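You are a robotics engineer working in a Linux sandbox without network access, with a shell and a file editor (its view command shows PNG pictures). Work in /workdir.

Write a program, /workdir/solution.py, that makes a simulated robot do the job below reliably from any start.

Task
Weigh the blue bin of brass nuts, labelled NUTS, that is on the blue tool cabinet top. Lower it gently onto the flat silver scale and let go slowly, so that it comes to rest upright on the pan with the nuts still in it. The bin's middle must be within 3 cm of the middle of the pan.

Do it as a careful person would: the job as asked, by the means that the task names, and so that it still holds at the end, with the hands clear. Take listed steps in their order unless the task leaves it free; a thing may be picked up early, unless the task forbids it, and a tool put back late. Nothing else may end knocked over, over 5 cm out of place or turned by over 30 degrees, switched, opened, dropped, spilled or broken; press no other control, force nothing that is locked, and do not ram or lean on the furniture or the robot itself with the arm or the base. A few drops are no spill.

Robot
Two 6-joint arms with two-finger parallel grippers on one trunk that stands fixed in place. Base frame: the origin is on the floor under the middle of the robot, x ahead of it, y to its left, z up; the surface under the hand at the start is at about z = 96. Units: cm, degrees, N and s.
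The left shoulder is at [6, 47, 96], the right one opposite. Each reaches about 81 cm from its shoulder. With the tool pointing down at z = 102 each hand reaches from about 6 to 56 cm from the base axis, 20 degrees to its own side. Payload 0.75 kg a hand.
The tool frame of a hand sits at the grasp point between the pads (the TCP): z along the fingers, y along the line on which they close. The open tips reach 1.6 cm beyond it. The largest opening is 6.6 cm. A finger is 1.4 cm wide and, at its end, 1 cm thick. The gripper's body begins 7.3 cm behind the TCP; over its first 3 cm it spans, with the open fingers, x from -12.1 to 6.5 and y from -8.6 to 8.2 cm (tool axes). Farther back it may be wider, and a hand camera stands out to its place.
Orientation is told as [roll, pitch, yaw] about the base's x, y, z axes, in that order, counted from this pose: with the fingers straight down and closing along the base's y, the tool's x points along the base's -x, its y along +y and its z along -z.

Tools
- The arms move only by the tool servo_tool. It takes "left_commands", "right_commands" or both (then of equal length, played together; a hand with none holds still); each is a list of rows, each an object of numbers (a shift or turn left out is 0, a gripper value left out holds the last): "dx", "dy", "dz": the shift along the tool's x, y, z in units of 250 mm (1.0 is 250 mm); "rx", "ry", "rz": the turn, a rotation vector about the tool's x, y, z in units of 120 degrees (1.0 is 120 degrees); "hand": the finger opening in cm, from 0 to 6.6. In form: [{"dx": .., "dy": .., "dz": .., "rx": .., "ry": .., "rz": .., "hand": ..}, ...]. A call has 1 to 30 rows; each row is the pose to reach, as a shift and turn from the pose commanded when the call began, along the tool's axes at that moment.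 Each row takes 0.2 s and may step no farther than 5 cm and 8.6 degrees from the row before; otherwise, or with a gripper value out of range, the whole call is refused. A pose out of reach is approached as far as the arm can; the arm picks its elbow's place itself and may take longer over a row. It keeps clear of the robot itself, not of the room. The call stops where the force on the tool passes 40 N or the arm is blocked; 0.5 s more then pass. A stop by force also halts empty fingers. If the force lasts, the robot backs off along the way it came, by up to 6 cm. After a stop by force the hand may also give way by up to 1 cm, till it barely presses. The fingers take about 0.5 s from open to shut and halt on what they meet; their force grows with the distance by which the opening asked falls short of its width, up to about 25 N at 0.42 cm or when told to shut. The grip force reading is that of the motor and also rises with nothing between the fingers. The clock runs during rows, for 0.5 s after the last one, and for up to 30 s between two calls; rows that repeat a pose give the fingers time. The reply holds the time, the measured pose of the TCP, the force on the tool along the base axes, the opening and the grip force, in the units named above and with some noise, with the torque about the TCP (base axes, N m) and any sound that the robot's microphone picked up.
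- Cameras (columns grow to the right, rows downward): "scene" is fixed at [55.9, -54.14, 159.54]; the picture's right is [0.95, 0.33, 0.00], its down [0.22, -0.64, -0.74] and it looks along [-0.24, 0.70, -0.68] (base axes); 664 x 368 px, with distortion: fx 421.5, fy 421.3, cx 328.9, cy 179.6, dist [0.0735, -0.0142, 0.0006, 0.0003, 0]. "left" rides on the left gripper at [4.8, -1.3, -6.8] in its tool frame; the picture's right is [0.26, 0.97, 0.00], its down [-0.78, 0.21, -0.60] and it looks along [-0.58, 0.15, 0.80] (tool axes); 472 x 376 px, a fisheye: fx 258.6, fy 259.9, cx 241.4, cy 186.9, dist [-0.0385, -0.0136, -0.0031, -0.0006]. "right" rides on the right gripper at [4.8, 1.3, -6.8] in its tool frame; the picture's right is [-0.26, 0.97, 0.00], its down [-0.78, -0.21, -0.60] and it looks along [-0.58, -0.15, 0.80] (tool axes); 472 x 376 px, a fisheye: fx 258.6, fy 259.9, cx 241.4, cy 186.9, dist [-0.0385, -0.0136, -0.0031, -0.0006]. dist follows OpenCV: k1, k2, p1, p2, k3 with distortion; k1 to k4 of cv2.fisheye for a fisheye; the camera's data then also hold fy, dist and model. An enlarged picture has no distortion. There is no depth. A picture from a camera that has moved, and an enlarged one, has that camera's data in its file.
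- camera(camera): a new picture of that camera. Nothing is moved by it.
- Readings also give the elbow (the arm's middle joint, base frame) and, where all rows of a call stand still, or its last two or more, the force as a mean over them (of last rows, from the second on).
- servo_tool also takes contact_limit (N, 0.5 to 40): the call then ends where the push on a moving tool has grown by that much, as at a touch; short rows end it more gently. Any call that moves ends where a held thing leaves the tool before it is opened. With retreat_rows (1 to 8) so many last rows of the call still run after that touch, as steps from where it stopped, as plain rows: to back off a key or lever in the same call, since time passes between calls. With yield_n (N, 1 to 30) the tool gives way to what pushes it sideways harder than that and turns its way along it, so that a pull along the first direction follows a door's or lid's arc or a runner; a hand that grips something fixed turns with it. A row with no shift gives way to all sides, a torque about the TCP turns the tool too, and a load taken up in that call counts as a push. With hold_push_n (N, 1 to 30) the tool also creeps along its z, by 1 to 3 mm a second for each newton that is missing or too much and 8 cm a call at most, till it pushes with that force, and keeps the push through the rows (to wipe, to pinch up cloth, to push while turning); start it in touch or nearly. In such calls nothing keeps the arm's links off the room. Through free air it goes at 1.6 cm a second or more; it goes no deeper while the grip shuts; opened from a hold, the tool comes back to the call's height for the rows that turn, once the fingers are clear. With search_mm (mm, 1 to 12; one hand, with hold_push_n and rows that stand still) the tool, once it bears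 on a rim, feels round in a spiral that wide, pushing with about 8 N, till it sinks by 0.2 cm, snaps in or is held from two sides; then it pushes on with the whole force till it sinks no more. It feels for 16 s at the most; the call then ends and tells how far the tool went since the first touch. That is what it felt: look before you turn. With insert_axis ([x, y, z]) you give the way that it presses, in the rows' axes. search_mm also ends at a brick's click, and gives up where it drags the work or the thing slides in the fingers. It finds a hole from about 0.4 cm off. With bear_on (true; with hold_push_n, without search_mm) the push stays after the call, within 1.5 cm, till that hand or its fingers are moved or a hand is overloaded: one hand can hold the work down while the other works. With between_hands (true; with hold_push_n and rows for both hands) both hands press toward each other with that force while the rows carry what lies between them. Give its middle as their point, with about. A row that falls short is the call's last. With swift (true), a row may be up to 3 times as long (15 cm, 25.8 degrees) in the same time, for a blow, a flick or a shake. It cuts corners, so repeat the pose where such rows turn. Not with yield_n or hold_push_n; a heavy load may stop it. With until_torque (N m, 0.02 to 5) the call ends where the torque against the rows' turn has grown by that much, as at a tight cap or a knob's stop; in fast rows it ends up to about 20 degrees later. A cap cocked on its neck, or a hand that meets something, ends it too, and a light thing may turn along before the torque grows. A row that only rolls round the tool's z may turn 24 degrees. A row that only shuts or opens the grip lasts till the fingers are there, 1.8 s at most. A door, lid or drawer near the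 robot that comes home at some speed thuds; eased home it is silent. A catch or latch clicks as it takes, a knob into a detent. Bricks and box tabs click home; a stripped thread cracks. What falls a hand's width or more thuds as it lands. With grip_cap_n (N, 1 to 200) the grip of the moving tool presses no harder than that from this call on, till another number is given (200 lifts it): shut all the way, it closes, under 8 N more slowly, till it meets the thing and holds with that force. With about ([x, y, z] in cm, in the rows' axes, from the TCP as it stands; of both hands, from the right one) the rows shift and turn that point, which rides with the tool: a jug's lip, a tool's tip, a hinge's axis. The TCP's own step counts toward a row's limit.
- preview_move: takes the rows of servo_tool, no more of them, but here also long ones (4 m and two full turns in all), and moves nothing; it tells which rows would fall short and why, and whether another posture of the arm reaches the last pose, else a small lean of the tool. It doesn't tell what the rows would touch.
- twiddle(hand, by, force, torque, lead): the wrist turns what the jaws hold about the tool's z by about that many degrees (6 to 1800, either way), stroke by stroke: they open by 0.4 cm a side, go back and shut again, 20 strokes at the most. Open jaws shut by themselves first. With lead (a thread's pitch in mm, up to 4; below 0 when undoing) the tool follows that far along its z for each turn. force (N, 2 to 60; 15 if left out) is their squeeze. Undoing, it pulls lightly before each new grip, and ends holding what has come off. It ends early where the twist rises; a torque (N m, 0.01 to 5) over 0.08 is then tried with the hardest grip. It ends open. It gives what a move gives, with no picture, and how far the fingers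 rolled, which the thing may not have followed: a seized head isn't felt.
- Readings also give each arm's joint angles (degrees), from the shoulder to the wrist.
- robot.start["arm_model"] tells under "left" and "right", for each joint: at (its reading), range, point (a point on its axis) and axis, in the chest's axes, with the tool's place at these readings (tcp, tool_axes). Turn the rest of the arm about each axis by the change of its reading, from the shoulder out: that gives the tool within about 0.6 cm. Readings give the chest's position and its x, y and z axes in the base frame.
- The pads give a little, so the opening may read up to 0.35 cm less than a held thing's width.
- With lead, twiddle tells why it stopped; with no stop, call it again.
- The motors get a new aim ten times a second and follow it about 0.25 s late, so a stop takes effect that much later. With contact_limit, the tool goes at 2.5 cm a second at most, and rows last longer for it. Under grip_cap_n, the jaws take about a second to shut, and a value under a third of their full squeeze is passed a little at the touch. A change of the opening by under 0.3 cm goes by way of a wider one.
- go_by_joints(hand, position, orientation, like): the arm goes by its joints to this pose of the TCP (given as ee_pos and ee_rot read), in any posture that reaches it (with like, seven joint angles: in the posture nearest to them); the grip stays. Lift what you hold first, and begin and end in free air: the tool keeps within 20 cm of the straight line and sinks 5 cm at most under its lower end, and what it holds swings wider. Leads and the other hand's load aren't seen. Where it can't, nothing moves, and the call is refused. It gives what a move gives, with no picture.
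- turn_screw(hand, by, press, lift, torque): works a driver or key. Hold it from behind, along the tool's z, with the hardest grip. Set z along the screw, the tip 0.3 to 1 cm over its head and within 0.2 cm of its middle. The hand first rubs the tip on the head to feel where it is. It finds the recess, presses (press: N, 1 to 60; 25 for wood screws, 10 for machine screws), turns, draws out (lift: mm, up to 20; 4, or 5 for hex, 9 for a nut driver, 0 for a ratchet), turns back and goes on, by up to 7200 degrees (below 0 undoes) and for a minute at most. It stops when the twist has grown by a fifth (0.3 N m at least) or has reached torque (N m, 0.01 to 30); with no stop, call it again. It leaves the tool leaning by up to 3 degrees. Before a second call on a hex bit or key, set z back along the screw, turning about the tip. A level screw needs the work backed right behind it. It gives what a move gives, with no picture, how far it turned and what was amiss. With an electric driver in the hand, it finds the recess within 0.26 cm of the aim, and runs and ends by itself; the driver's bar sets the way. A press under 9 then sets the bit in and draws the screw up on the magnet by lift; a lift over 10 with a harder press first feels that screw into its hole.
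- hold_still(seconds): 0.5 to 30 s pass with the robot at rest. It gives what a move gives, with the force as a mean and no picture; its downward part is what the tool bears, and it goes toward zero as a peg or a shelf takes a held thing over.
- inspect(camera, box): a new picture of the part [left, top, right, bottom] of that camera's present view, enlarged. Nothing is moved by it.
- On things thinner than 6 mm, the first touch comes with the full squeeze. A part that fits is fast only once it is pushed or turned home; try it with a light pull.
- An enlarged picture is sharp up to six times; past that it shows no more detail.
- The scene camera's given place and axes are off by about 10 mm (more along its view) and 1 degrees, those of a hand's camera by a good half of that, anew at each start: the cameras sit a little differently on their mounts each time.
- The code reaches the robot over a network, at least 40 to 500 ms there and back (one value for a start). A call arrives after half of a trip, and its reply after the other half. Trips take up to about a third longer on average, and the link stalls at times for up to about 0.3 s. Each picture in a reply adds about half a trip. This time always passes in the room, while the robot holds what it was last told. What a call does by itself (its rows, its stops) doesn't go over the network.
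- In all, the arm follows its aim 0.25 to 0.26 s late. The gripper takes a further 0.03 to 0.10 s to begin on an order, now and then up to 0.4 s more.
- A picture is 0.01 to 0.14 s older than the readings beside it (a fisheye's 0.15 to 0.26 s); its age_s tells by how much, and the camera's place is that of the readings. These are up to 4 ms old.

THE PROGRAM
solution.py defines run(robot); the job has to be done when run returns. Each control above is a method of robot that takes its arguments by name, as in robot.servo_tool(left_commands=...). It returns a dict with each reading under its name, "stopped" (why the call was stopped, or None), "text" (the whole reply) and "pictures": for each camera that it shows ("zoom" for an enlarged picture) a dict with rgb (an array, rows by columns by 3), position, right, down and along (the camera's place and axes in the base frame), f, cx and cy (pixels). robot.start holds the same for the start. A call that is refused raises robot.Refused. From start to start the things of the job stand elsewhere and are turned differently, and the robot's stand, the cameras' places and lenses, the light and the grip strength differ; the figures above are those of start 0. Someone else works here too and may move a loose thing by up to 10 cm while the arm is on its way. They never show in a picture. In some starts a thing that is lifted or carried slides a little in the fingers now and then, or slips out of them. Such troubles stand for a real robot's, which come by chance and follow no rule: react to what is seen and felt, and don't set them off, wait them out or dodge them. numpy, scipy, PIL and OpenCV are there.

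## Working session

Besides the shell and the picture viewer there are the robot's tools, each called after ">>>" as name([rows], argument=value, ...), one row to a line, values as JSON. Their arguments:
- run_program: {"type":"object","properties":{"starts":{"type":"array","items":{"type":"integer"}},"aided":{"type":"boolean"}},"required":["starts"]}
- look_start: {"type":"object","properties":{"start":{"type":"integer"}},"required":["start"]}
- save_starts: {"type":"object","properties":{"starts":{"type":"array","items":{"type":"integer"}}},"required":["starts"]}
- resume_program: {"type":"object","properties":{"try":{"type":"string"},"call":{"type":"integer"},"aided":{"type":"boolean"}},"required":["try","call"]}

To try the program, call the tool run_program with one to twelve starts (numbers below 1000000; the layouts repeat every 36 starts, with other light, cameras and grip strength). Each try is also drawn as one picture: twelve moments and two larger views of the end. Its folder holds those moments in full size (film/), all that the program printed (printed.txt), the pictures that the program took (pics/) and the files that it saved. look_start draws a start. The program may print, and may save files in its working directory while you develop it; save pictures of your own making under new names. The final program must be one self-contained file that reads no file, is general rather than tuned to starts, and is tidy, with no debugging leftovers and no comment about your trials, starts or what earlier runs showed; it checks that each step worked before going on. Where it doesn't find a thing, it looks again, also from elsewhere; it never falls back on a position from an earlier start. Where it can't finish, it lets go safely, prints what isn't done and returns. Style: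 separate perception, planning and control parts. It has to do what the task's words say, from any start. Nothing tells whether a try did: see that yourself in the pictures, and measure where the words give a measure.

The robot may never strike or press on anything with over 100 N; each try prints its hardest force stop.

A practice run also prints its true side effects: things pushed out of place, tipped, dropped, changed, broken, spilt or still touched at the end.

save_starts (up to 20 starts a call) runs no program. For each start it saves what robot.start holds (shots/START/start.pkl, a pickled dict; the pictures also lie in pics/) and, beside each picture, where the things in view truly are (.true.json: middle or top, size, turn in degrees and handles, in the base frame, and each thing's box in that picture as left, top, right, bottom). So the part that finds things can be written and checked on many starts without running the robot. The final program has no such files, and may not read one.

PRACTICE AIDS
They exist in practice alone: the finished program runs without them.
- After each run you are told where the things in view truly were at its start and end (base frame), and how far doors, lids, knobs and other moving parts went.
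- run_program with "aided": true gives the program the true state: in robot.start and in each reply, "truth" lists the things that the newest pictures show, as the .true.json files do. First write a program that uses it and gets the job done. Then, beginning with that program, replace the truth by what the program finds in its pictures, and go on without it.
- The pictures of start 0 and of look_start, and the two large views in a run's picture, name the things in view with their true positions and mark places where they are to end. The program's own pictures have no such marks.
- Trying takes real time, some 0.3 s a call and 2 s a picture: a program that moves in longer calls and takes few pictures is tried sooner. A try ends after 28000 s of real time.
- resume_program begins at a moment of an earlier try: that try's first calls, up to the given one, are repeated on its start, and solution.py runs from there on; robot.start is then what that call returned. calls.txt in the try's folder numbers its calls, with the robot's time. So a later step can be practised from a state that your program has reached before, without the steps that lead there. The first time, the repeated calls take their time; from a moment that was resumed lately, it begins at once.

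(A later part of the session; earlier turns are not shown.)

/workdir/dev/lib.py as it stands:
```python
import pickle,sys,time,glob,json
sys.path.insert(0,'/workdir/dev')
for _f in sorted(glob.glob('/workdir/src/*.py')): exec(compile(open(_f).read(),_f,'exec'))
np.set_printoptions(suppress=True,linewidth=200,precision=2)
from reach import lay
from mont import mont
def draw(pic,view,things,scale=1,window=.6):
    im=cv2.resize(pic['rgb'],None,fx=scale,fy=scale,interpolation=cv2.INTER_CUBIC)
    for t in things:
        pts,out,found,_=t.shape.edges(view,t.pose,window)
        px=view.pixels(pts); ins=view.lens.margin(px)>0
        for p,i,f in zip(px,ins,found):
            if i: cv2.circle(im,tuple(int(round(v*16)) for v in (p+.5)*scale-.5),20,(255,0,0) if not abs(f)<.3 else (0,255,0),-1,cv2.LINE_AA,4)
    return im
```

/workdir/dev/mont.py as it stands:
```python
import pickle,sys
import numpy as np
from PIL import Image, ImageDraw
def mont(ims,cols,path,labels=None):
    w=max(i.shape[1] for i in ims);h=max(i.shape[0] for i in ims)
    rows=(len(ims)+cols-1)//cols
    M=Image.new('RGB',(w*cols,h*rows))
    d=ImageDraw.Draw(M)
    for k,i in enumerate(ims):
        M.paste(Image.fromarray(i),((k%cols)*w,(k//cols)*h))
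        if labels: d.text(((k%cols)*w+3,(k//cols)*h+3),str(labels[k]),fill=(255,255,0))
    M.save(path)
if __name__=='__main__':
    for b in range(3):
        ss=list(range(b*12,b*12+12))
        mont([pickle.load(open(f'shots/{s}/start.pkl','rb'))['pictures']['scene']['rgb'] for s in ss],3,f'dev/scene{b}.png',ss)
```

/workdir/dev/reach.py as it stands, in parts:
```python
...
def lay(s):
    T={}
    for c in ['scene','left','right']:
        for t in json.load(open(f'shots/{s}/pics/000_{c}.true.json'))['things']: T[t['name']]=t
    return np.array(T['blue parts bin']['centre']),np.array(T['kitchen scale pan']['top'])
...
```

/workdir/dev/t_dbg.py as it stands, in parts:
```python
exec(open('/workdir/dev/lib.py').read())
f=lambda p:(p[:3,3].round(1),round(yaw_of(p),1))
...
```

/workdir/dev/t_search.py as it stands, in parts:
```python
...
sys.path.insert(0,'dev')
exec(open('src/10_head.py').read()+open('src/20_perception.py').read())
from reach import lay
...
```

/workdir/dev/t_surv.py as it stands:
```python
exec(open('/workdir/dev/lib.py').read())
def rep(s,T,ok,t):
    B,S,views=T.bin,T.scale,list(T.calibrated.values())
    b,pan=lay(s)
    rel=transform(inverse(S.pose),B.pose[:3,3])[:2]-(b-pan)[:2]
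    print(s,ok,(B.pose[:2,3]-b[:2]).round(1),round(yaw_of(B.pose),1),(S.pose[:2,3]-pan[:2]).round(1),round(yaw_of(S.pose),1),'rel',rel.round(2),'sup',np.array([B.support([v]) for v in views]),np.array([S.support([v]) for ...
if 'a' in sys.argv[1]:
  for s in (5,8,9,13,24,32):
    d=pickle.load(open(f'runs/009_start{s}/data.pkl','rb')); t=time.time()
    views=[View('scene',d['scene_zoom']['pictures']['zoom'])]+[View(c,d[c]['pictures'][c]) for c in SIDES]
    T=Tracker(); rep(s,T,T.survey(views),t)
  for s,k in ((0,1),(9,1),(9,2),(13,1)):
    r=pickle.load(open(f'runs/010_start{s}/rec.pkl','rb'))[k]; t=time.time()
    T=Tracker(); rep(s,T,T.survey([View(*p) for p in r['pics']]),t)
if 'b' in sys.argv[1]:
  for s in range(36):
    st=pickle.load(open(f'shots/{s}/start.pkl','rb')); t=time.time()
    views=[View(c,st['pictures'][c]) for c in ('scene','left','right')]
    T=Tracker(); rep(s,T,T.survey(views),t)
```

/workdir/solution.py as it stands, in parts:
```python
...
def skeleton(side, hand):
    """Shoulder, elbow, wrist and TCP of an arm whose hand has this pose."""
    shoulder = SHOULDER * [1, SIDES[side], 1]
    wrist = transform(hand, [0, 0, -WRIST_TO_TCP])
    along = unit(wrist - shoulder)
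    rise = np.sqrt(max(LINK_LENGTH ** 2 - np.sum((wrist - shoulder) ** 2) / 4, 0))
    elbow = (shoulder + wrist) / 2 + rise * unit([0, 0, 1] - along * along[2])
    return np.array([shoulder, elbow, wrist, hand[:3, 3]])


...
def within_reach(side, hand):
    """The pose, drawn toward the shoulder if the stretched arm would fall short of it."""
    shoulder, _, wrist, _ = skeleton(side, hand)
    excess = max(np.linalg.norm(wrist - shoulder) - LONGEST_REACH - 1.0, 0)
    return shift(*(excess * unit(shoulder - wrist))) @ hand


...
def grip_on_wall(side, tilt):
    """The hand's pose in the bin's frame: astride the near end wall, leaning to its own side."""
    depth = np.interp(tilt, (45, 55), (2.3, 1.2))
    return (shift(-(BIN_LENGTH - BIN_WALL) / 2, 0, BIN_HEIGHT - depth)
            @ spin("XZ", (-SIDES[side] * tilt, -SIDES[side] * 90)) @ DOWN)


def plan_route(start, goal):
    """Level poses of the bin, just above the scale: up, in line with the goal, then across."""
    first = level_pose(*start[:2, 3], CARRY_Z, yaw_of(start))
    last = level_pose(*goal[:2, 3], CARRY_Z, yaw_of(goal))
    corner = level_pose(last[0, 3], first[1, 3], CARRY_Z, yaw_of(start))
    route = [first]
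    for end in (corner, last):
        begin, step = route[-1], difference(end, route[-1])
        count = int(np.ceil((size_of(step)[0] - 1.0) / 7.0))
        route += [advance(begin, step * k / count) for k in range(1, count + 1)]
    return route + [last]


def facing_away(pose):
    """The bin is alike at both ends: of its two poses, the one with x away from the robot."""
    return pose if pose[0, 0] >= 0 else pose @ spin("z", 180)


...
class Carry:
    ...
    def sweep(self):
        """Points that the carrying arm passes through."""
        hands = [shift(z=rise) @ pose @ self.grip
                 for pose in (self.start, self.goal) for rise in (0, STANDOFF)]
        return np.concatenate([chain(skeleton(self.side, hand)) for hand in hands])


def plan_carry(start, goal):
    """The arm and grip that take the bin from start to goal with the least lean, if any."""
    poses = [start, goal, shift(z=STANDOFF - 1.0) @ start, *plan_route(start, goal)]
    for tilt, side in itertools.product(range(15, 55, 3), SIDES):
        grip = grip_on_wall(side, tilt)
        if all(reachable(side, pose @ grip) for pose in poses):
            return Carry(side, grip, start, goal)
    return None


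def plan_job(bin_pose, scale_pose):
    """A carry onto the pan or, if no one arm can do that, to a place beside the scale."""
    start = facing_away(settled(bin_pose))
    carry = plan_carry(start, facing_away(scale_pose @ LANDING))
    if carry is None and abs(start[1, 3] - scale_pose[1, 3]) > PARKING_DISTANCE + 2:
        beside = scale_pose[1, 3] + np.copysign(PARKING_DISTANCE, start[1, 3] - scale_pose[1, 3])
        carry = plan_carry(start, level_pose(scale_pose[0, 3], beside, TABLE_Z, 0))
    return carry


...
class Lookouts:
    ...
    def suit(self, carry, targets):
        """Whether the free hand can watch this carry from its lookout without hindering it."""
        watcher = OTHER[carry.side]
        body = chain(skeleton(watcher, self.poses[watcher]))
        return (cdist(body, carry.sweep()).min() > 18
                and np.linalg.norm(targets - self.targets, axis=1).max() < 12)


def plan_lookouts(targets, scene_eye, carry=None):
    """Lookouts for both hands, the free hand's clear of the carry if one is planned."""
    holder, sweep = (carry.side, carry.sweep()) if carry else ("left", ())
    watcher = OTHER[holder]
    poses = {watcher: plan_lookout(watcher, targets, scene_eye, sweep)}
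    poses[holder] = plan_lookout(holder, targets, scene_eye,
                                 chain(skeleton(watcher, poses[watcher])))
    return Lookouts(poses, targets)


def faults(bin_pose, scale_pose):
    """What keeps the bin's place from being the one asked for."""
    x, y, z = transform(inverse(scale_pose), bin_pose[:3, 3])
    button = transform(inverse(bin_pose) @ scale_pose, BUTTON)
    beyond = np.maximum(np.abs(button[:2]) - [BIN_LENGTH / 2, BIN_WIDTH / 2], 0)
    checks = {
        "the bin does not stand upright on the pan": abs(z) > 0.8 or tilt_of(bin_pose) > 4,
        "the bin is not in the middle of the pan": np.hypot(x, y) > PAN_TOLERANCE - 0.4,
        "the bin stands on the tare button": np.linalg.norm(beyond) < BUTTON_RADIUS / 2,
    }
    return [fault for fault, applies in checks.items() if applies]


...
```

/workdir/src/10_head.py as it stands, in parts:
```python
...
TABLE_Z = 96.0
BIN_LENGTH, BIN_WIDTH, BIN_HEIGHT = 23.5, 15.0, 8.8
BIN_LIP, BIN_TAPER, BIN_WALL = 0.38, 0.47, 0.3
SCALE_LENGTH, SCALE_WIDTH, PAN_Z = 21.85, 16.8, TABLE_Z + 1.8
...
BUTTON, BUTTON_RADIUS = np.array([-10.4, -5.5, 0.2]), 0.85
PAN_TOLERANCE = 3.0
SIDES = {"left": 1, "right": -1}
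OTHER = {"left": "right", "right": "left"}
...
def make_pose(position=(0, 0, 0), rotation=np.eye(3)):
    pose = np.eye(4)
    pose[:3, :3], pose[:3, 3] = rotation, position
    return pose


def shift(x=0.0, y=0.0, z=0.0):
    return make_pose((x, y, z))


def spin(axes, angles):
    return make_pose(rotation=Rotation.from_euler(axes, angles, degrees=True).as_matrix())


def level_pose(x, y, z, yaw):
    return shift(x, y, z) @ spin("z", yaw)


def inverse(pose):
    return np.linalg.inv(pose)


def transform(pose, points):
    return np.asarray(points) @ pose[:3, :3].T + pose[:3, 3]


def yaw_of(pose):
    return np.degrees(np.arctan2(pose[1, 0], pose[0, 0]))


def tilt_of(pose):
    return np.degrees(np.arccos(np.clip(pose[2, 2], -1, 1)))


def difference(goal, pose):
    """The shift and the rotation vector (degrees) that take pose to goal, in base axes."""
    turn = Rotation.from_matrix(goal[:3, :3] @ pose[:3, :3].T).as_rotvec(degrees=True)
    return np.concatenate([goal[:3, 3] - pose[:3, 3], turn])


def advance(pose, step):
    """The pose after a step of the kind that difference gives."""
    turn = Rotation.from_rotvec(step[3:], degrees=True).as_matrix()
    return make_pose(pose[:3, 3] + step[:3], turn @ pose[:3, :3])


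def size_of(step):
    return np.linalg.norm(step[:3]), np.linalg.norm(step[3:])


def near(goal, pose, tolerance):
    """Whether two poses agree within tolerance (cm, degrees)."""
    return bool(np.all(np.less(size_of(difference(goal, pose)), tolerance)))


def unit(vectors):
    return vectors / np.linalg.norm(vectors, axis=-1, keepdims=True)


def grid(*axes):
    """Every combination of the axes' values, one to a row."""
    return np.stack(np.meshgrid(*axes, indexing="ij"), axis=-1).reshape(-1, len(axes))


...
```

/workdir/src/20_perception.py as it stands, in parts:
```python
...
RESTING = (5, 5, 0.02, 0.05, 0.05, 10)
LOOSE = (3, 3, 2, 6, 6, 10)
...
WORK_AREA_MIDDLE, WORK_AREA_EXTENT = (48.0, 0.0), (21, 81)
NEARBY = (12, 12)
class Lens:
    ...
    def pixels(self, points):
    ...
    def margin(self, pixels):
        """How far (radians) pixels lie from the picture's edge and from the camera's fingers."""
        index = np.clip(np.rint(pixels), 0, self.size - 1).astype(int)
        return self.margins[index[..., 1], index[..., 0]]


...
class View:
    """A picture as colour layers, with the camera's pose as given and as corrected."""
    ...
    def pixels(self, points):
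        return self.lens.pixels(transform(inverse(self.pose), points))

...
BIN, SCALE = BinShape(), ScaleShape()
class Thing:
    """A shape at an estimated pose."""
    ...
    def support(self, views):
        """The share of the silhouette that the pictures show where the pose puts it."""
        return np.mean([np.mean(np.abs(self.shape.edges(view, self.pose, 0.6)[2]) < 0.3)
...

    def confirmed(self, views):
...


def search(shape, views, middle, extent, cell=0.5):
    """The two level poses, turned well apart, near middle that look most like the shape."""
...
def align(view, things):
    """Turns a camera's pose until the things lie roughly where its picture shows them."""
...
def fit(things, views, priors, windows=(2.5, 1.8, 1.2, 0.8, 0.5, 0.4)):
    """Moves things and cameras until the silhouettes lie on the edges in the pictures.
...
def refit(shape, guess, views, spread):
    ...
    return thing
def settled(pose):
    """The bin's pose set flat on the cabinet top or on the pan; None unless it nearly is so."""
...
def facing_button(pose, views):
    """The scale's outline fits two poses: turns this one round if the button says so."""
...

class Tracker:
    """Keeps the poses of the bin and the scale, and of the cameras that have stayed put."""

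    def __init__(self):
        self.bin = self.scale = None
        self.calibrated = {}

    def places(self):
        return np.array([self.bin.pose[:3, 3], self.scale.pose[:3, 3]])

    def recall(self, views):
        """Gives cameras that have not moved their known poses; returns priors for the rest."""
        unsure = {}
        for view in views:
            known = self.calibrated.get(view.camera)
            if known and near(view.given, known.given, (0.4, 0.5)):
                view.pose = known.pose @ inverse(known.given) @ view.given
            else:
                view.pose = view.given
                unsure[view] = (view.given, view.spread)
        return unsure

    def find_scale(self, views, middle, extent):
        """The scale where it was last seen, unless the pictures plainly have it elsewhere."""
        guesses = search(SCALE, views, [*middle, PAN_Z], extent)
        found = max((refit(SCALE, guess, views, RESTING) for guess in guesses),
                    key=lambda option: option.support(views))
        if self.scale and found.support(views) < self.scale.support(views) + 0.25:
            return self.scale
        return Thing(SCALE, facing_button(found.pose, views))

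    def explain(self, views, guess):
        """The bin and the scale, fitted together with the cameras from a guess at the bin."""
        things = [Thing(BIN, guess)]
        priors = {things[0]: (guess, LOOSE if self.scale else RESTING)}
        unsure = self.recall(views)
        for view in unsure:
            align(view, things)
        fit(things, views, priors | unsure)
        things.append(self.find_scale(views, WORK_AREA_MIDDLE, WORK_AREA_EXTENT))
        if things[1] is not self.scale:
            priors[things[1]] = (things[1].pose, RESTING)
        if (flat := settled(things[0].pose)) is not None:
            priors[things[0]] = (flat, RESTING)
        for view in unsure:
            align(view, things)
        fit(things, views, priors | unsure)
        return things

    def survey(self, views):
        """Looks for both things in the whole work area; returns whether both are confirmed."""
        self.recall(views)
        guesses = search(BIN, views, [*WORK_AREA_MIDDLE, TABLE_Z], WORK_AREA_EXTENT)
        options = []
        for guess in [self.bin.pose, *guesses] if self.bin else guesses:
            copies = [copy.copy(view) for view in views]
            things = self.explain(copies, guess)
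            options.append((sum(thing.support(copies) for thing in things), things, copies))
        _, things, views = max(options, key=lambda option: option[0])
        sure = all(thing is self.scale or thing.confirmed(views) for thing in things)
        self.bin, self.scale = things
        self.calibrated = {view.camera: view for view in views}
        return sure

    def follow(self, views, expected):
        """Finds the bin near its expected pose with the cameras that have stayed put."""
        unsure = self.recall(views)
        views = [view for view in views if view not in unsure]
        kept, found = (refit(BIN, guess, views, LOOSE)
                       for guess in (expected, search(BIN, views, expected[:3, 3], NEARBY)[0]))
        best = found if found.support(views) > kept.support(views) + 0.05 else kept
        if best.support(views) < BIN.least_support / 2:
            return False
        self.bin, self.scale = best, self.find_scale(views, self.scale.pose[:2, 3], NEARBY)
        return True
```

View /workdir/dev/m.png

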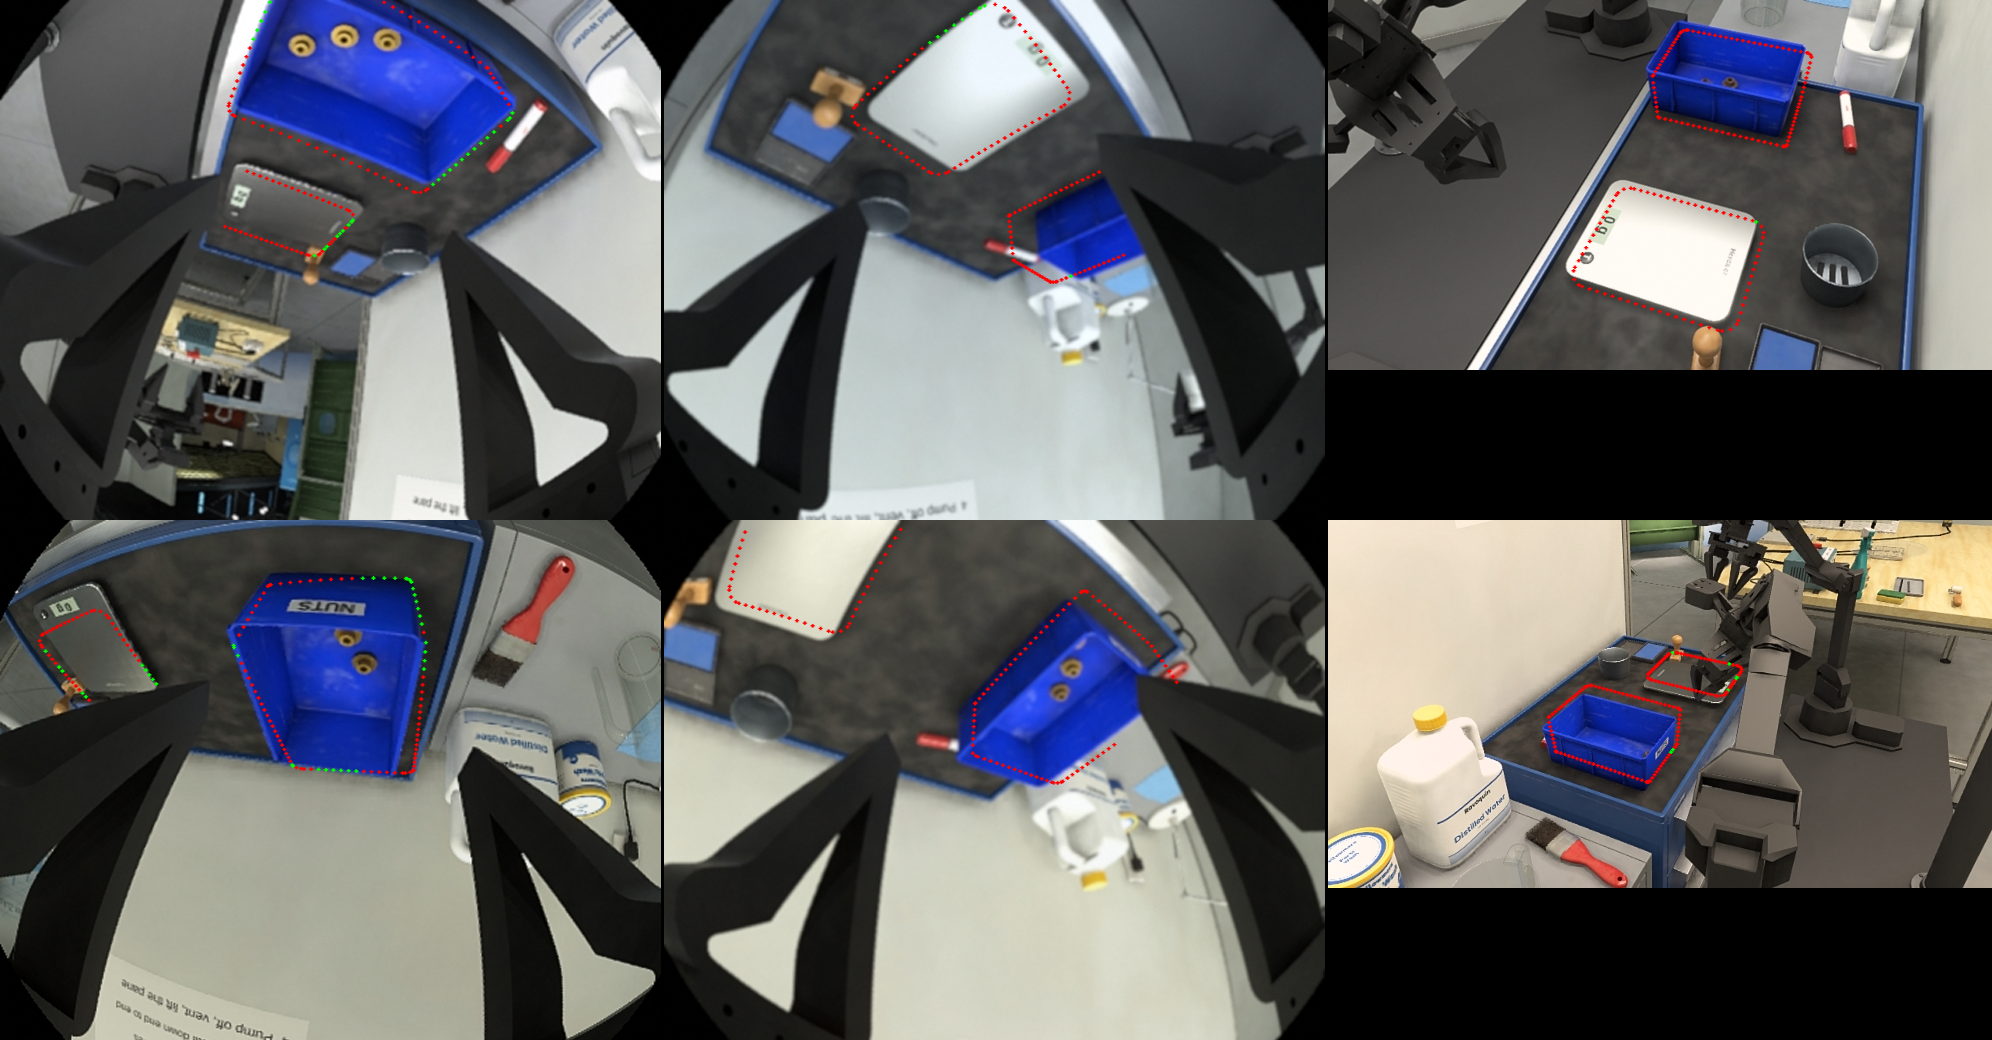

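```bash
cd /workdir; python3 - <<'E'
s=open('src/20_perception.py').read()
i=s.index('class Tracker:')
s=s[:i]+'''class Tracker:
    """Keeps the poses of the bin and the scale, and of the cameras that have stayed put."""

    def __init__(self):
        self.bin = self.scale = None
        self.calibrated = {}

    def places(self):
        return np.array([self.bin.pose[:3, 3], self.scale.pose[:3, 3]])

    def knows(self, view):
        known = self.calibrated.get(view.camera)
        return known is not None and near(view.given, known.given, (0.4, 0.5))

    def recall(self, views):
        """Gives the cameras that have stayed put their corrected poses; returns those views."""
        steady = [view for view in views if self.knows(view)]
        for view in steady:
            known = self.calibrated[view.camera]
            view.pose = known.pose @ inverse(known.given) @ view.given
        return steady

    def merit(self, things, views):
        """How well things explain the pictures; a scale is likelier to have stayed put."""
        return sum(thing.support(views) + 0.25 * (thing is self.scale) + 0.1 * abs(thing.pose[0, 0])
                   for thing in things)

    def explain(self, views, hypotheses):
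        """Fits each hypothesis (things and their spreads) with the cameras; returns the best."""
        results = []
        for spreads in hypotheses:
            things, copies = list(spreads), [copy.copy(view) for view in views]
            priors = {thing: (thing.pose, spread) for thing, spread in spreads.items() if spread}
            for view in itertools.filterfalse(self.knows, copies):
                align(view, things)
                priors[view] = (view.given, view.spread)
            fit(things, copies, priors)
            results.append((things, copies))
        return max(results, key=lambda result: self.merit(*result))

    def interpret(self, views):
        """The likeliest bin and scale in the whole work area, and the views corrected by them."""
        self.recall(views)
        guesses = [search(BIN, [view], [*WORK_AREA_MIDDLE, TABLE_Z], WORK_AREA_EXTENT)[0]
                   for view in views] + ([self.bin.pose] if self.bin else [])
        spread = LOOSE if self.bin else RESTING
        [found], views = self.explain(views, [{Thing(BIN, guess): spread} for guess in guesses])
        flat = settled(found.pose)
        pose, spread = (found.pose, LOOSE) if flat is None else (flat, RESTING)
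        guesses = search(SCALE, views, [*WORK_AREA_MIDDLE, PAN_Z], WORK_AREA_EXTENT)
        scales = [{Thing(SCALE, guess): RESTING} for guess in guesses]
        scales += [{self.scale: None}] if self.scale else []
        return self.explain(views, [{Thing(BIN, pose): spread} | scale for scale in scales])

    def keep(self, things, views):
        if things[1] is not self.scale:
            things[1].pose = facing_button(things[1].pose, views)
        self.bin, self.scale = things

    def survey(self, views):
        """Looks for both things anew; keeps them and the cameras' poses if they are confirmed."""
        things, views = self.interpret(views)
        if not all(thing is self.scale or thing.confirmed(views) for thing in things):
            return False
        self.keep(things, views)
        self.calibrated = {view.camera: view for view in views}
        return True

    def follow(self, views, expected):
        """Finds the bin near its expected pose, and the scale should it have been moved."""
        views = self.recall(views)
        kept, found = (refit(BIN, guess, views, LOOSE)
                       for guess in (expected, search(BIN, views, expected[:3, 3], NEARBY)[0]))
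        if found.support(views) < kept.support(views) + 0.05:
            found = kept
        if found.support(views) < BIN.least_support / 2:
            return False
        moved = refit(SCALE, search(SCALE, views, self.scale.pose[:3, 3], NEARBY)[0], views, RESTING)
        scale = max(self.scale, moved, key=lambda thing: self.merit([thing], views))
        self.keep([found, scale], views)
        return True
'''
open('src/20_perception.py','w').write(s)
s=open('dev/t_surv.py').read()
s=s.replace("B,S,views=T.bin,T.scale,list(T.calibrated.values())","(B,S),views=ok; ok=B.confirmed(views) and S.confirmed(views)").replace("T.survey(","T.interpret(")
open('dev/t_surv.py','w').write(s)
E
export OMP_NUM_THREADS=1; python3 dev/t_surv.py a > /tmp/a.txt 2>&1 & python3 dev/t_surv.py b > /tmp/b.txt 2>&1; wait; cat /tmp/a.txt; echo; cut -c1-62 /tmp/b.txt
```

```text
5 True [ 0.7 -0.3] -0.3 [ 0.6 -0.2] -0.2 rel [ 0.08 -0.11] sup [1.   1.   0.74] [0.73 0.84 0.78] t 3.2
8 True [-0.3 -0. ] -0.0 [-0.4 -0. ] -0.0 rel [0.14 0.01] sup [1.   0.88 0.82] [1.   0.59 1.  ] t 3.2
9 True [-0.1  1.1] -0.2 [-0.4  1.3] -0.0 rel [ 0.31 -0.17] sup [1.   0.99 0.7 ] [0.58 0.85 0.97] t 2.5
13 True [0.  0.1] -0.6 [-0.3  0.2] -0.3 rel [ 0.16 -0.19] sup [1.   0.69 0.47] [0.86 0.97 0.89] t 2.3
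24 True [-0.3  0.4] -0.4 [-0.5  0.2] -0.3 rel [0.09 0.17] sup [0.97 0.54 0.85] [1.   0.59 1.  ] t 2.4
32 True [ 0.6 -0. ] -0.2 [ 0.5 -0.1] -0.0 rel [0.08 0.05] sup [0.61 0.94 0.77] [0.97 0.66 0.99] t 2.3
0 True [-0.3 -0.7] 0.3 [-0. -1.] 0.2 rel [-0.2   0.28] sup [0.76 0.48 0.95] [0.57 0.93 1.  ] t 2.6
9 True [-0.3  0.8] -0.1 [-0.6  1. ] -0.2 rel [ 0.22 -0.18] sup [0.98 0.68 1.  ] [0.85 0.54 0.77] t 2.5
9 True [-0.1  0.7] -0.0 [-0.3  0.8] -0.4 rel [ 0.04 -0.08] sup [1.   0.66 1.  ] [0.61 0.68 0.57] t 2.4
13 True [0.  0.1] -0.5 [-0.2  0.3] -0.3 rel [ 0.08 -0.19] sup [0.61 0.38 1.  ] [0.73 1.   0.84] t 2.5

0 True [-0.5 -0.5] 0.2 [-0.3 -0.7] 0.4 rel [-0.    0.22] sup [
1 True [0.4 0.1] -0.0 [0.2 0.1] 0.1 rel [0.31 0.01] sup [0.78 
2 True [ 0.8 -0.9] -0.2 [ 0.6 -0.7] 0.2 rel [ 0.24 -0.19] sup 
3 False [0.2 0.3] -0.1 [0.1 0.7] 0.2 rel [ 0.24 -0.46] sup [0.
4 False [ 1.1 -1.8] -0.7 [ 0.5 -0.7] -0.9 rel [ 0.27 -1.12] su
5 False [ 0.5 -0.6] -1.1 [ 0.5 -0.4] -0.0 rel [ 0.07 -0.22] su
6 False [ 0.2 -0.8] -0.2 [-0.1 -0.6] -0.2 rel [ 0.2  -0.22] su
7 False [ 0.  -0.4] -0.1 [-0.3 -0. ] -0.1 rel [ 0.28 -0.34] su
8 False [ 0.3 -0.3] -0.1 [ 0.3 -0.3] -0.2 rel [-0.02 -0.  ] su
9 False [-4.2  4.6] 90.7 [-0.   0.9] 0.1 rel [-4.12  3.73] sup
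10 True [0.2 0.8] 0.5 [0.2 0.7] 0.3 rel [0.15 0.18] sup [0.86 
11 False [-0.4  0.9] 1.5 [0.5 0.8] 1.8 rel [0.33 0.06] sup [0.
12 False [ 0.2 -0.1] 0.1 [ 0.6 -0.1] 1.2 rel [0.18 0.01] sup [
13 False [0.7 0.1] -0.1 [0.5 0.2] -0.6 rel [-0.06 -0.17] sup [
14 True [ 0.8 -0.1] -0.2 [ 0.7 -0.1] 0.1 rel [0.1  0.01] sup [
15 False [ 0.4 -0.6] -0.5 [ 0.1 -0.2] -0.3 rel [ 0.11 -0.44] s
16 False [-0.9  0.1] -0.5 [-1.3  0.4] -0.3 rel [ 0.25 -0.31] s
17 True [-0.1  0.5] -0.3 [-0.2  0.7] 0.3 rel [ 0.2 -0.2] sup [
18 False [-0.   0.2] 0.7 [ 0.2 -0.1] 1.0 rel [0.35 0.22] sup [
19 True [ 0.3 -0.5] 0.1 [ 0.3 -0.5] 0.1 rel [0.03 0.1 ] sup [0
20 False [0.6 0.4] 0.3 [0.8 0.5] 0.5 rel [ 0.13 -0.01] sup [0.
21 True [-0.7  0.4] 0.2 [-0.7  0.1] 0.1 rel [0.08 0.25] sup [1
22 True [ 0.  -0.1] 0.4 [ 0.2 -0.2] 0.8 rel [0.14 0.05] sup [0
23 False [-0.2  0.4] -0.5 [-0.1  0.5] 0.2 rel [ 0.02 -0.04] su
24 True [-0.1 -0.1] -0.5 [-0.4 -0.2] -0.7 rel [0.06 0.09] sup 
25 True [-0.8  1.1] 0.2 [-0.6  1. ] 0.1 rel [-0.14  0.13] sup 
26 True [ 0.6 -0.2] -0.0 [ 0.4 -0.3] -0.2 rel [0.16 0.16] sup 
27 True [-0.7  0.5] -0.2 [-0.8  0.3] 0.2 rel [0.09 0.15] sup [
28 False [ 0.4 -0.9] -0.9 [ 0.1 -0.8] -0.4 rel [ 0.09 -0.1 ] s
29 False [1.3 0.5] 0.0 [1.1 0.2] 0.0 rel [0.16 0.3 ] sup [0.98
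30 True [ 0.  -0.4] -0.5 [-0.2 -0.4] -0.3 rel [ 0.06 -0.02] su
31 False [-0.2  1.5] -0.6 [-0.2  1.3] 0.0 rel [0.02 0.2 ] sup 
32 False [ 0.6 -0.6] 0.4 [ 0.5 -0.5] -0.2 rel [ 0.02 -0.04] su
33 True [0.2 0.2] 0.1 [0.2 0.1] 0.1 rel [0.06 0.17] sup [0.96 
34 False [-1.1  0.8] 0.4 [-1.1  0.8] 0.2 rel [0.06 0.03] sup [
35 False [ 0.4 -0.4] -0.4 [ 0.2 -0.5] -0.6 rel [0.02 0.15] sup
```

```bash
cd /workdir; cat > src/30_planning.py <<'E'


# ---------------------------------------------------------------- planning

SHOULDER = np.array([6.0, 47.0, 96.0])
LINK_LENGTH, WRIST_TO_TCP = 30.3, 20.0
REACH, WRIST_BEND = (25.0, 59.2), (20.0, 121.0)
DOWN = make_pose(rotation=np.diag([-1.0, 1.0, -1.0]))
CARRY_Z = PAN_Z + 2.0
STANDOFF = 7.0
# Set down square, the bin would press the tare button; turned and shifted, its corner clears it.
LANDING = level_pose(0.4, 1.4, 0.0, -15.0)
PARKING_DISTANCE = 19.0
BOX = grid((-13, 0, 13), (-9, 9), (0, BIN_HEIGHT))


def skeleton(side, hand):
    """Shoulder, elbow, wrist and TCP of an arm whose hand has this pose."""
    shoulder = SHOULDER * [1, SIDES[side], 1]
    wrist = transform(hand, [0, 0, -WRIST_TO_TCP])
    along = unit(wrist - shoulder)
    rise = np.sqrt(max(LINK_LENGTH ** 2 - np.sum((wrist - shoulder) ** 2) / 4, 0))
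    elbow = (shoulder + wrist) / 2 + rise * unit([0, 0, 1] - along * along[2])
    return np.array([shoulder, elbow, wrist, hand[:3, 3]])


def body(side, hand):
    """Points along an arm whose hand has this pose."""
    joints = skeleton(side, hand)
    return np.linspace(joints[:-1], joints[1:], 7).reshape(-1, 3)


def reachable(side, hand):
    shoulder, elbow, wrist, tcp = skeleton(side, hand)
    return (REACH[0] < np.linalg.norm(wrist - shoulder) < REACH[1]
            and WRIST_BEND[0] < angle_between(wrist - elbow, tcp - wrist) < WRIST_BEND[1])


def within_reach(side, hand):
    """The pose, drawn toward the shoulder if the stretched arm would fall short of it."""
    shoulder, _, wrist, _ = skeleton(side, hand)
    excess = max(np.linalg.norm(wrist - shoulder) - REACH[1] - 1.0, 0)
    return shift(*(excess * unit(shoulder - wrist))) @ hand


def grip_on_wall(side, tilt):
    """The hand's pose in the bin's frame: astride the near end wall, leaning to its own side."""
    depth = np.interp(tilt, (45, 55), (2.3, 1.2))
    return (shift(-(BIN_LENGTH - BIN_WALL) / 2, 0, BIN_HEIGHT - depth)
            @ spin("XZ", (-SIDES[side] * tilt, -SIDES[side] * 90)) @ DOWN)


def plan_route(start, goal):
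    """Level poses of the bin, just above the scale: up, in line with the goal, then across."""
    first = level_pose(*start[:2, 3], CARRY_Z, yaw_of(start))
    last = level_pose(*goal[:2, 3], CARRY_Z, yaw_of(goal))
    corner = level_pose(last[0, 3], first[1, 3], CARRY_Z, yaw_of(start))
    route = [first]
    for end in (corner, last):
        begin, step = route[-1], difference(end, route[-1])
        count = int(np.ceil((size_of(step)[0] - 1.0) / 7.0))
        route += [advance(begin, step * k / count) for k in range(1, count + 1)]
    return route


def facing_away(pose):
    """The bin is alike at both ends: of its two poses, the one with x away from the robot."""
    return pose if pose[0, 0] >= 0 else pose @ spin("z", 180)


def corner_heights(pose):
    corners = grid((-1, 1), (-1, 1), (0,)) * [BIN_LENGTH / 2, BIN_WIDTH / 2, 0]
    return transform(pose, corners)[:, 2]


@dataclass
class Carry:
    side: str
    grip: np.ndarray
    start: np.ndarray
    goal: np.ndarray

    def sweep(self):
        """Points that the carrying arm passes through."""
        return np.concatenate([body(self.side, shift(z=rise) @ pose @ self.grip)
                               for pose in (self.start, self.goal) for rise in (0, STANDOFF)])


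def plan_carry(start, goal):
    """The arm and grip that take the bin from start to goal with the least lean, if any."""
    poses = [start, goal, shift(z=STANDOFF - 1.0) @ start, *plan_route(start, goal)]
    for tilt, side in itertools.product(range(15, 55, 3), SIDES):
        grip = grip_on_wall(side, tilt)
        if all(reachable(side, pose @ grip) for pose in poses):
            return Carry(side, grip, start, goal)
    return None


def plan_job(bin_pose, scale_pose):
    """A carry onto the pan or, if no one arm can do that, to a place beside the scale."""
    start = facing_away(bin_pose)
    carry = plan_carry(start, facing_away(scale_pose @ LANDING))
    if carry is None and abs(start[1, 3] - scale_pose[1, 3]) > PARKING_DISTANCE + 2:
        beside = scale_pose[1, 3] + np.copysign(PARKING_DISTANCE, start[1, 3] - scale_pose[1, 3])
        carry = plan_carry(start, level_pose(scale_pose[0, 3], beside, TABLE_Z, 0))
    return carry


def shaded(points, eye, arm):
    """The share of the points that an arm hides from eye."""
    lines = np.linspace(points, eye, 14)[1:]
    gaps = cdist(lines.reshape(-1, 3), arm).min(axis=1).reshape(lines.shape[:2]).min(axis=0)
    return np.clip((12 - gaps) / 5, 0, 1).mean()


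@dataclass
class Lookouts:
    poses: dict
    targets: np.ndarray

    def suit(self, carry, targets):
        """Whether the free hand can watch this carry from its lookout without hindering it."""
        watcher = OTHER[carry.side]
        room = cdist(body(watcher, self.poses[watcher]), carry.sweep()).min()
        return room > 18 and np.all(np.linalg.norm(targets - self.targets, axis=1) < (12, 5))


class Scout:
    """Chooses the poses from which the hands' cameras look at the bin and the scale."""

    def __init__(self, scene_eye, lenses, mounts):
        self.scene_eye, self.lenses, self.mounts = scene_eye, lenses, mounts

    def aim(self, side, eye, sights):
        """The hand's pose that best frames sights from eye, and the share framed."""
        angles = grid(SIDES[side] * np.arange(-100, 51, 10), range(-60, 11, 7))
        hands = Rotation.from_euler("ZY", angles, degrees=True).as_matrix() @ DOWN[:3, :3]
        lens, mount = self.lenses[side], self.mounts[side]
        margins = lens.margin(lens.pixels((sights - eye) @ (hands @ mount[:3, :3])))
        framed = np.clip(margins / 0.12, 0, 1).mean(axis=1)
        for k in np.argsort(-framed)[:12]:
            hand = make_pose(eye - hands[k] @ mount[:3, 3], hands[k])
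            if reachable(side, hand):
                return hand, framed[k]
        return None, 0.0

    def lookout(self, side, targets, other_arm):
        """A near, steep view across the scene camera's, hiding nothing, clear of the other arm."""
        weights = np.array([1, 2])
        sights = (np.repeat(targets, weights, axis=0)[:, None] + BOX).reshape(-1, 3)
        options = []
        for eye in grid(range(14, 45, 6), SIDES[side] * np.arange(-18, 61, 6), (124, 131, 138)):
            hand, framed = self.aim(side, eye, sights)
            if hand is None:
                continue
            arm, rays = body(side, hand), eye - targets
            flaws = (np.linalg.norm(rays, axis=1) / 10
                     + np.maximum(angle_between(rays, [0, 0, 1]) - 40, 0) / 8
                     + np.maximum(35 - angle_between(rays, self.scene_eye - targets), 0) / 5)
            hidden = 1 - framed + shaded(sights, self.scene_eye, arm)
            hidden += 0.5 * shaded(sights, eye, other_arm)
            crowding = max(24 - cdist(arm, other_arm).min(), 0)
            options.append((weights @ flaws + 40 * hidden + 5 * crowding, hand))
        return min(options, key=lambda option: option[0])[1]

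    def plan(self, targets, carry=None):
        """Lookouts for both hands, the free hand's clear of the carry if one is planned."""
        holder = carry.side if carry else "left"
        watcher = OTHER[holder]
        sweep = carry.sweep() if carry else [SHOULDER]
        poses = {watcher: self.lookout(watcher, targets, sweep)}
        poses[holder] = self.lookout(holder, targets, body(watcher, poses[watcher]))
        return Lookouts(poses, targets)


def faults(bin_pose, scale_pose):
    """What keeps the bin's place from being the one asked for."""
    x, y, z = transform(inverse(scale_pose), bin_pose[:3, 3])
    button = transform(inverse(bin_pose) @ scale_pose, BUTTON)
    beyond = np.maximum(np.abs(button[:2]) - [BIN_LENGTH / 2, BIN_WIDTH / 2], 0)
    checks = {
        "the bin does not stand upright on the pan": abs(z) > 0.8 or tilt_of(bin_pose) > 4,
        "the bin is not in the middle of the pan": np.hypot(x, y) > PAN_TOLERANCE - 0.4,
        "the bin stands on the tare button": np.linalg.norm(beyond) < BUTTON_RADIUS / 2,
    }
    return [fault for fault, applies in checks.items() if applies]
E
python3 - <<'E'
s=open('src/10_head.py').read()
s=s.replace('''def grid(*axes):''','''def angle_between(first, second):
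    return np.degrees(np.arccos(np.clip(np.sum(unit(first) * unit(second), axis=-1), -1, 1)))


def grid(*axes):''')
s=s.replace("    return np.degrees(np.arccos(np.clip(pose[2, 2], -1, 1)))","    return angle_between(pose[:3, 2], [0, 0, 1])")
open('src/10_head.py','w').write(s)
E
cat > dev/t_plan.py <<'E'
exec(open('/workdir/dev/lib.py').read())
for s in range(int(sys.argv[1]),36,2):
    st=pickle.load(open(f'shots/{s}/start.pkl','rb')); t=time.time()
    V={c:View(c,p) for c,p in st['pictures'].items()}
    H={c:shift(*st[c+'_ee_pos'])@spin('xyz',st[c+'_ee_rot'])@DOWN for c in SIDES}
    sc=Scout(V['scene'].pose[:3,3],{c:V[c].lens for c in SIDES},{c:inverse(H[c])@V[c].pose for c in SIDES})
    b,pan=lay(s); B,S=level_pose(*b[:2],96,0),level_pose(*pan[:2],97.8,0)
    carry=plan_job(B,S); T=np.array([B[:3,3],S[:3,3]]); L=sc.plan(T,carry)
    out=f'{s:2d} bin {b[:2].round()} pan {pan[:2].round()} cam {sc.scene_eye.round()} {carry.side[0]}'
    for side in (OTHER[carry.side],carry.side):
        h=L.poses[side]; cam=h@sc.mounts[side]; eye=cam[:3,3]
        fr=[np.mean(V[side].lens.margin(V[side].lens.pixels(transform(inverse(cam),t_+BOX)))>0.03) for t_ in T]
        e=Rotation.from_matrix((h@DOWN)[:3,:3]).as_euler('xyz',degrees=True)
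        out+=f' | {eye.round()} z{h[2,3]:.0f} p{e[1]:.0f} y{e[2]:.0f} fr {np.round(fr,1)} tri {angle_between(eye-T,sc.scene_eye-T).round()} r {np.linalg.norm(eye-T,axis=1).round()} sh {np.array([shaded(t_+BOX,sc.scene_eye,body(side,h)) for t_ in T]).round(1)}'
        if side!=carry.side: out+=f' room {cdist(body(side,h),carry.sweep()).min():.0f}'
    print(out.replace('. ',' ').replace('.]',']').replace('  ',' '),f'{time.time()-t:.1f}s',flush=True)
E
export OMP_NUM_THREADS=1; python3 dev/t_plan.py 0 > /tmp/a.txt 2>&1 & python3 dev/t_plan.py 1 > /tmp/b.txt 2>&1; wait; cat /tmp/a.txt /tmp/b.txt | sort -n | cut -d'|' -f1,2
```

```text
 0 bin [39 18] pan [ 42 -14] cam [ 56 -54 160] l | [ 14 -36 124] z124 p-53 y70 fr [0.9 0.9] tri [35 51] r [66 44] sh [0 0] room 26 
 1 bin [40 30] pan [42 -6] cam [-31 36 155] l | [ 32 -30 131] z126 p-18 y90 fr [1 0.8] tri [70 68] r [70 42] sh [0 0] room 25 
 2 bin [40 14] pan [ 42 -17] cam [-18 51 196] r | [ 44 42 124] z118 p-11 y-100 fr [0.6 1 ] tri [41 41] r [39 65] sh [0.1 0 ] room 28 
 3 bin [44 32] pan [42 13] cam [-14 19 182] l | [ 38 -18 124] z122 p-39 y100 fr [0.8 0.9] tri [56 58] r [58 41] sh [0 0] room 30 
 4 bin [49 16] pan [52 -7] cam [-14 73 162] l | [ 44 -36 124] z123 p-46 y100 fr [0.9 0.9] tri [97 91] r [59 40] sh [0 0] room 27 
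 5 bin [42 14] pan [ 42 -14] cam [ -7 73 175] l | [ 44 -36 124] z120 p-25 y90 fr [0.7 0.8] tri [98 90] r [57 34] sh [0 0] room 26 
 6 bin [39 16] pan [ 42 -17] cam [-33 88 202] l | [ 38 -42 124] z121 p-32 y100 fr [0.8 0.9] tri [97 87] r [64 37] sh [0 0] room 25 
 7 bin [45 13] pan [ 42 -21] cam [ -2 64 185] r | [ 44 54 124] z118 p-11 y-100 fr [0.8 1 ] tri [34 33] r [49 80] sh [0 0] room 37 
 8 bin [46 -5] pan [ 47 -28] cam [ 73 76 211] r | [ 38 42 124] z124 p-53 y-90 fr [1 1] tri [31 32] r [55 75] sh [0 0] room 41 
 9 bin [44 5] pan [ 42 -31] cam [ 1 74 159] r | [ 44 48 124] z125 p-60 y-100 fr [0.8 1 ] tri [27 24] r [51 83] sh [0.2 0 ] room 40 
10 bin [45 -1] pan [ 47 -21] cam [ 58 -57 165] r | [ 44 30 124] z124 p-53 y-100 fr [0.7 1 ] tri [87 92] r [42 57] sh [0 0] room 28 
11 bin [49 26] pan [ 47 -12] cam [-35 72 212] l | [ 44 -36 124] z120 p-25 y100 fr [0.8 0.8] tri [86 78] r [68 36] sh [0 0] room 24 
12 bin [40 18] pan [ 42 -13] cam [-27 87 206] l | [ 32 -36 131] z126 p-18 y90 fr [1 0.8] tri [86 73] r [64 41] sh [0 0] room 25 
13 bin [50 20] pan [ 52 -10] cam [-45 112 224] l | [ 38 -42 131] z129 p-39 y90 fr [0.9 0.9] tri [90 80] r [72 48] sh [0 0] room 33 
14 bin [43 39] pan [42 3] cam [ 36 -62 181] l | [ 14 -18 124] z124 p-53 y70 fr [1 0.9] tri [25 37] r [70 44] sh [0 0] room 25 
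15 bin [46 34] pan [47 -2] cam [ 54 -68 173] l | [ 14 -24 131] z130 p-46 y70 fr [1 0.9] tri [30 44] r [75 52] sh [0 0] room 30 
16 bin [54 22] pan [52 -7] cam [-11 67 172] l | [ 44 -42 124] z124 p-53 y90 fr [1 0.8] tri [91 92] r [70 44] sh [0 0] room 33 
17 bin [42 27] pan [42 -6] cam [ 63 -76 155] l | [ 26 -30 131] z126 p-18 y80 fr [1 0.8] tri [24 38] r [69 44] sh [0 0] room 25 
18 bin [49 6] pan [ 47 -24] cam [ 52 74 170] r | [ 14 18 131] z130 p-46 y-50 fr [0.8 1 ] tri [50 34] r [51 63] sh [0 0] room 24 
19 bin [40 25] pan [44 -3] cam [ 75 -51 195] l | [ 38 -42 124] z124 p-53 y100 fr [1 0.9] tri [34 38] r [73 47] sh [0 0] room 37 
20 bin [46 20] pan [ 47 -13] cam [ -8 63 181] l | [ 44 -42 124] z122 p-39 y100 fr [0.8 0.9] tri [92 89] r [68 39] sh [0 0] room 29 
21 bin [49 20] pan [47 -5] cam [ 26 65 153] l | [ 44 -30 124] z123 p-46 y100 fr [0.9 0.8] tri [97 94] r [58 36] sh [0 0] room 25 
22 bin [48 17] pan [47 -2] cam [ 66 -49 146] l | [ 32 -30 131] z129 p-39 y90 fr [0.9 0.9] tri [27 35] r [61 46] sh [0 0] room 29 
23 bin [49 22] pan [52 3] cam [ 90 -64 166] l | [ 32 -24 131] z129 p-39 y90 fr [0.9 0.9] tri [37 47] r [60 47] sh [0 0] room 28 
24 bin [49 14] pan [52 -7] cam [ 58 -36 172] l | [ 38 -42 124] z124 p-53 y90 fr [1 0.9] tri [34 39] r [64 46] sh [0 0] room 34 
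25 bin [48 20] pan [47 -1] cam [ 73 -37 155] l | [ 32 -24 131] z129 p-39 y70 fr [0.9 0.8] tri [34 41] r [58 43] sh [0 0] room 24 
26 bin [ 56 -47] pan [ 47 -64] cam [ 56 -76 200] r | [ 32  6 124] z125 p-60 y-90 fr [1 1] tri [79 77] r [64 76] sh [0 0] room 48 
27 bin [44 32] pan [42 12] cam [ 59 -59 178] l | [ 20 -12 131] z129 p-39 y60 fr [0.9 0.8] tri [31 38] r [61 46] sh [0 0] room 26 
28 bin [48 7] pan [ 47 -24] cam [ 23 61 181] r | [ 44 54 124] z118 p-11 y-100 fr [0.8 1 ] tri [28 27] r [55 82] sh [0 0] room 43 
29 bin [53 27] pan [52 4] cam [ 89 -60 177] l | [ 38 -30 124] z124 p-53 y90 fr [1 0.9] tri [34 40] r [65 45] sh [0 0] room 32 
30 bin [48 21] pan [47 -4] cam [ 34 71 148] l | [ 44 -30 124] z123 p-46 y100 fr [0.9 0.8] tri [104 101] r [58 37] sh [0 0] room 26 
31 bin [50 10] pan [52 -8] cam [ 72 -40 168] l | [ 38 -42 124] z124 p-53 y90 fr [1 0.9] tri [37 43] r [60 45] sh [0 0] room 33 
32 bin [44 1] pan [ 42 -19] cam [ 84 -81 173] r | [ 44 30 124] z124 p-53 y-100 fr [0.6 1 ] tri [ 93 100] r [41 56] sh [0 0] room 27 
33 bin [41 12] pan [ 42 -18] cam [ 60 -48 166] r | [ 44 36 124] z118 p-4 y-100 fr [0.6 1 ] tri [81 88] r [37 60] sh [0 0] room 26 
34 bin [45 12] pan [47 -6] cam [ 45 -30 182] l | [ 44 -42 124] z124 p-53 y100 fr [1 0.8] tri [37 38] r [61 45] sh [0 0] room 35 
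35 bin [47 23] pan [47 6] cam [ -4 -86 192] l | [ 44 -48 124] z125 p-60 y100 fr [1 1] tri [26 27] r [76 60] sh [0 0] room 52 
```

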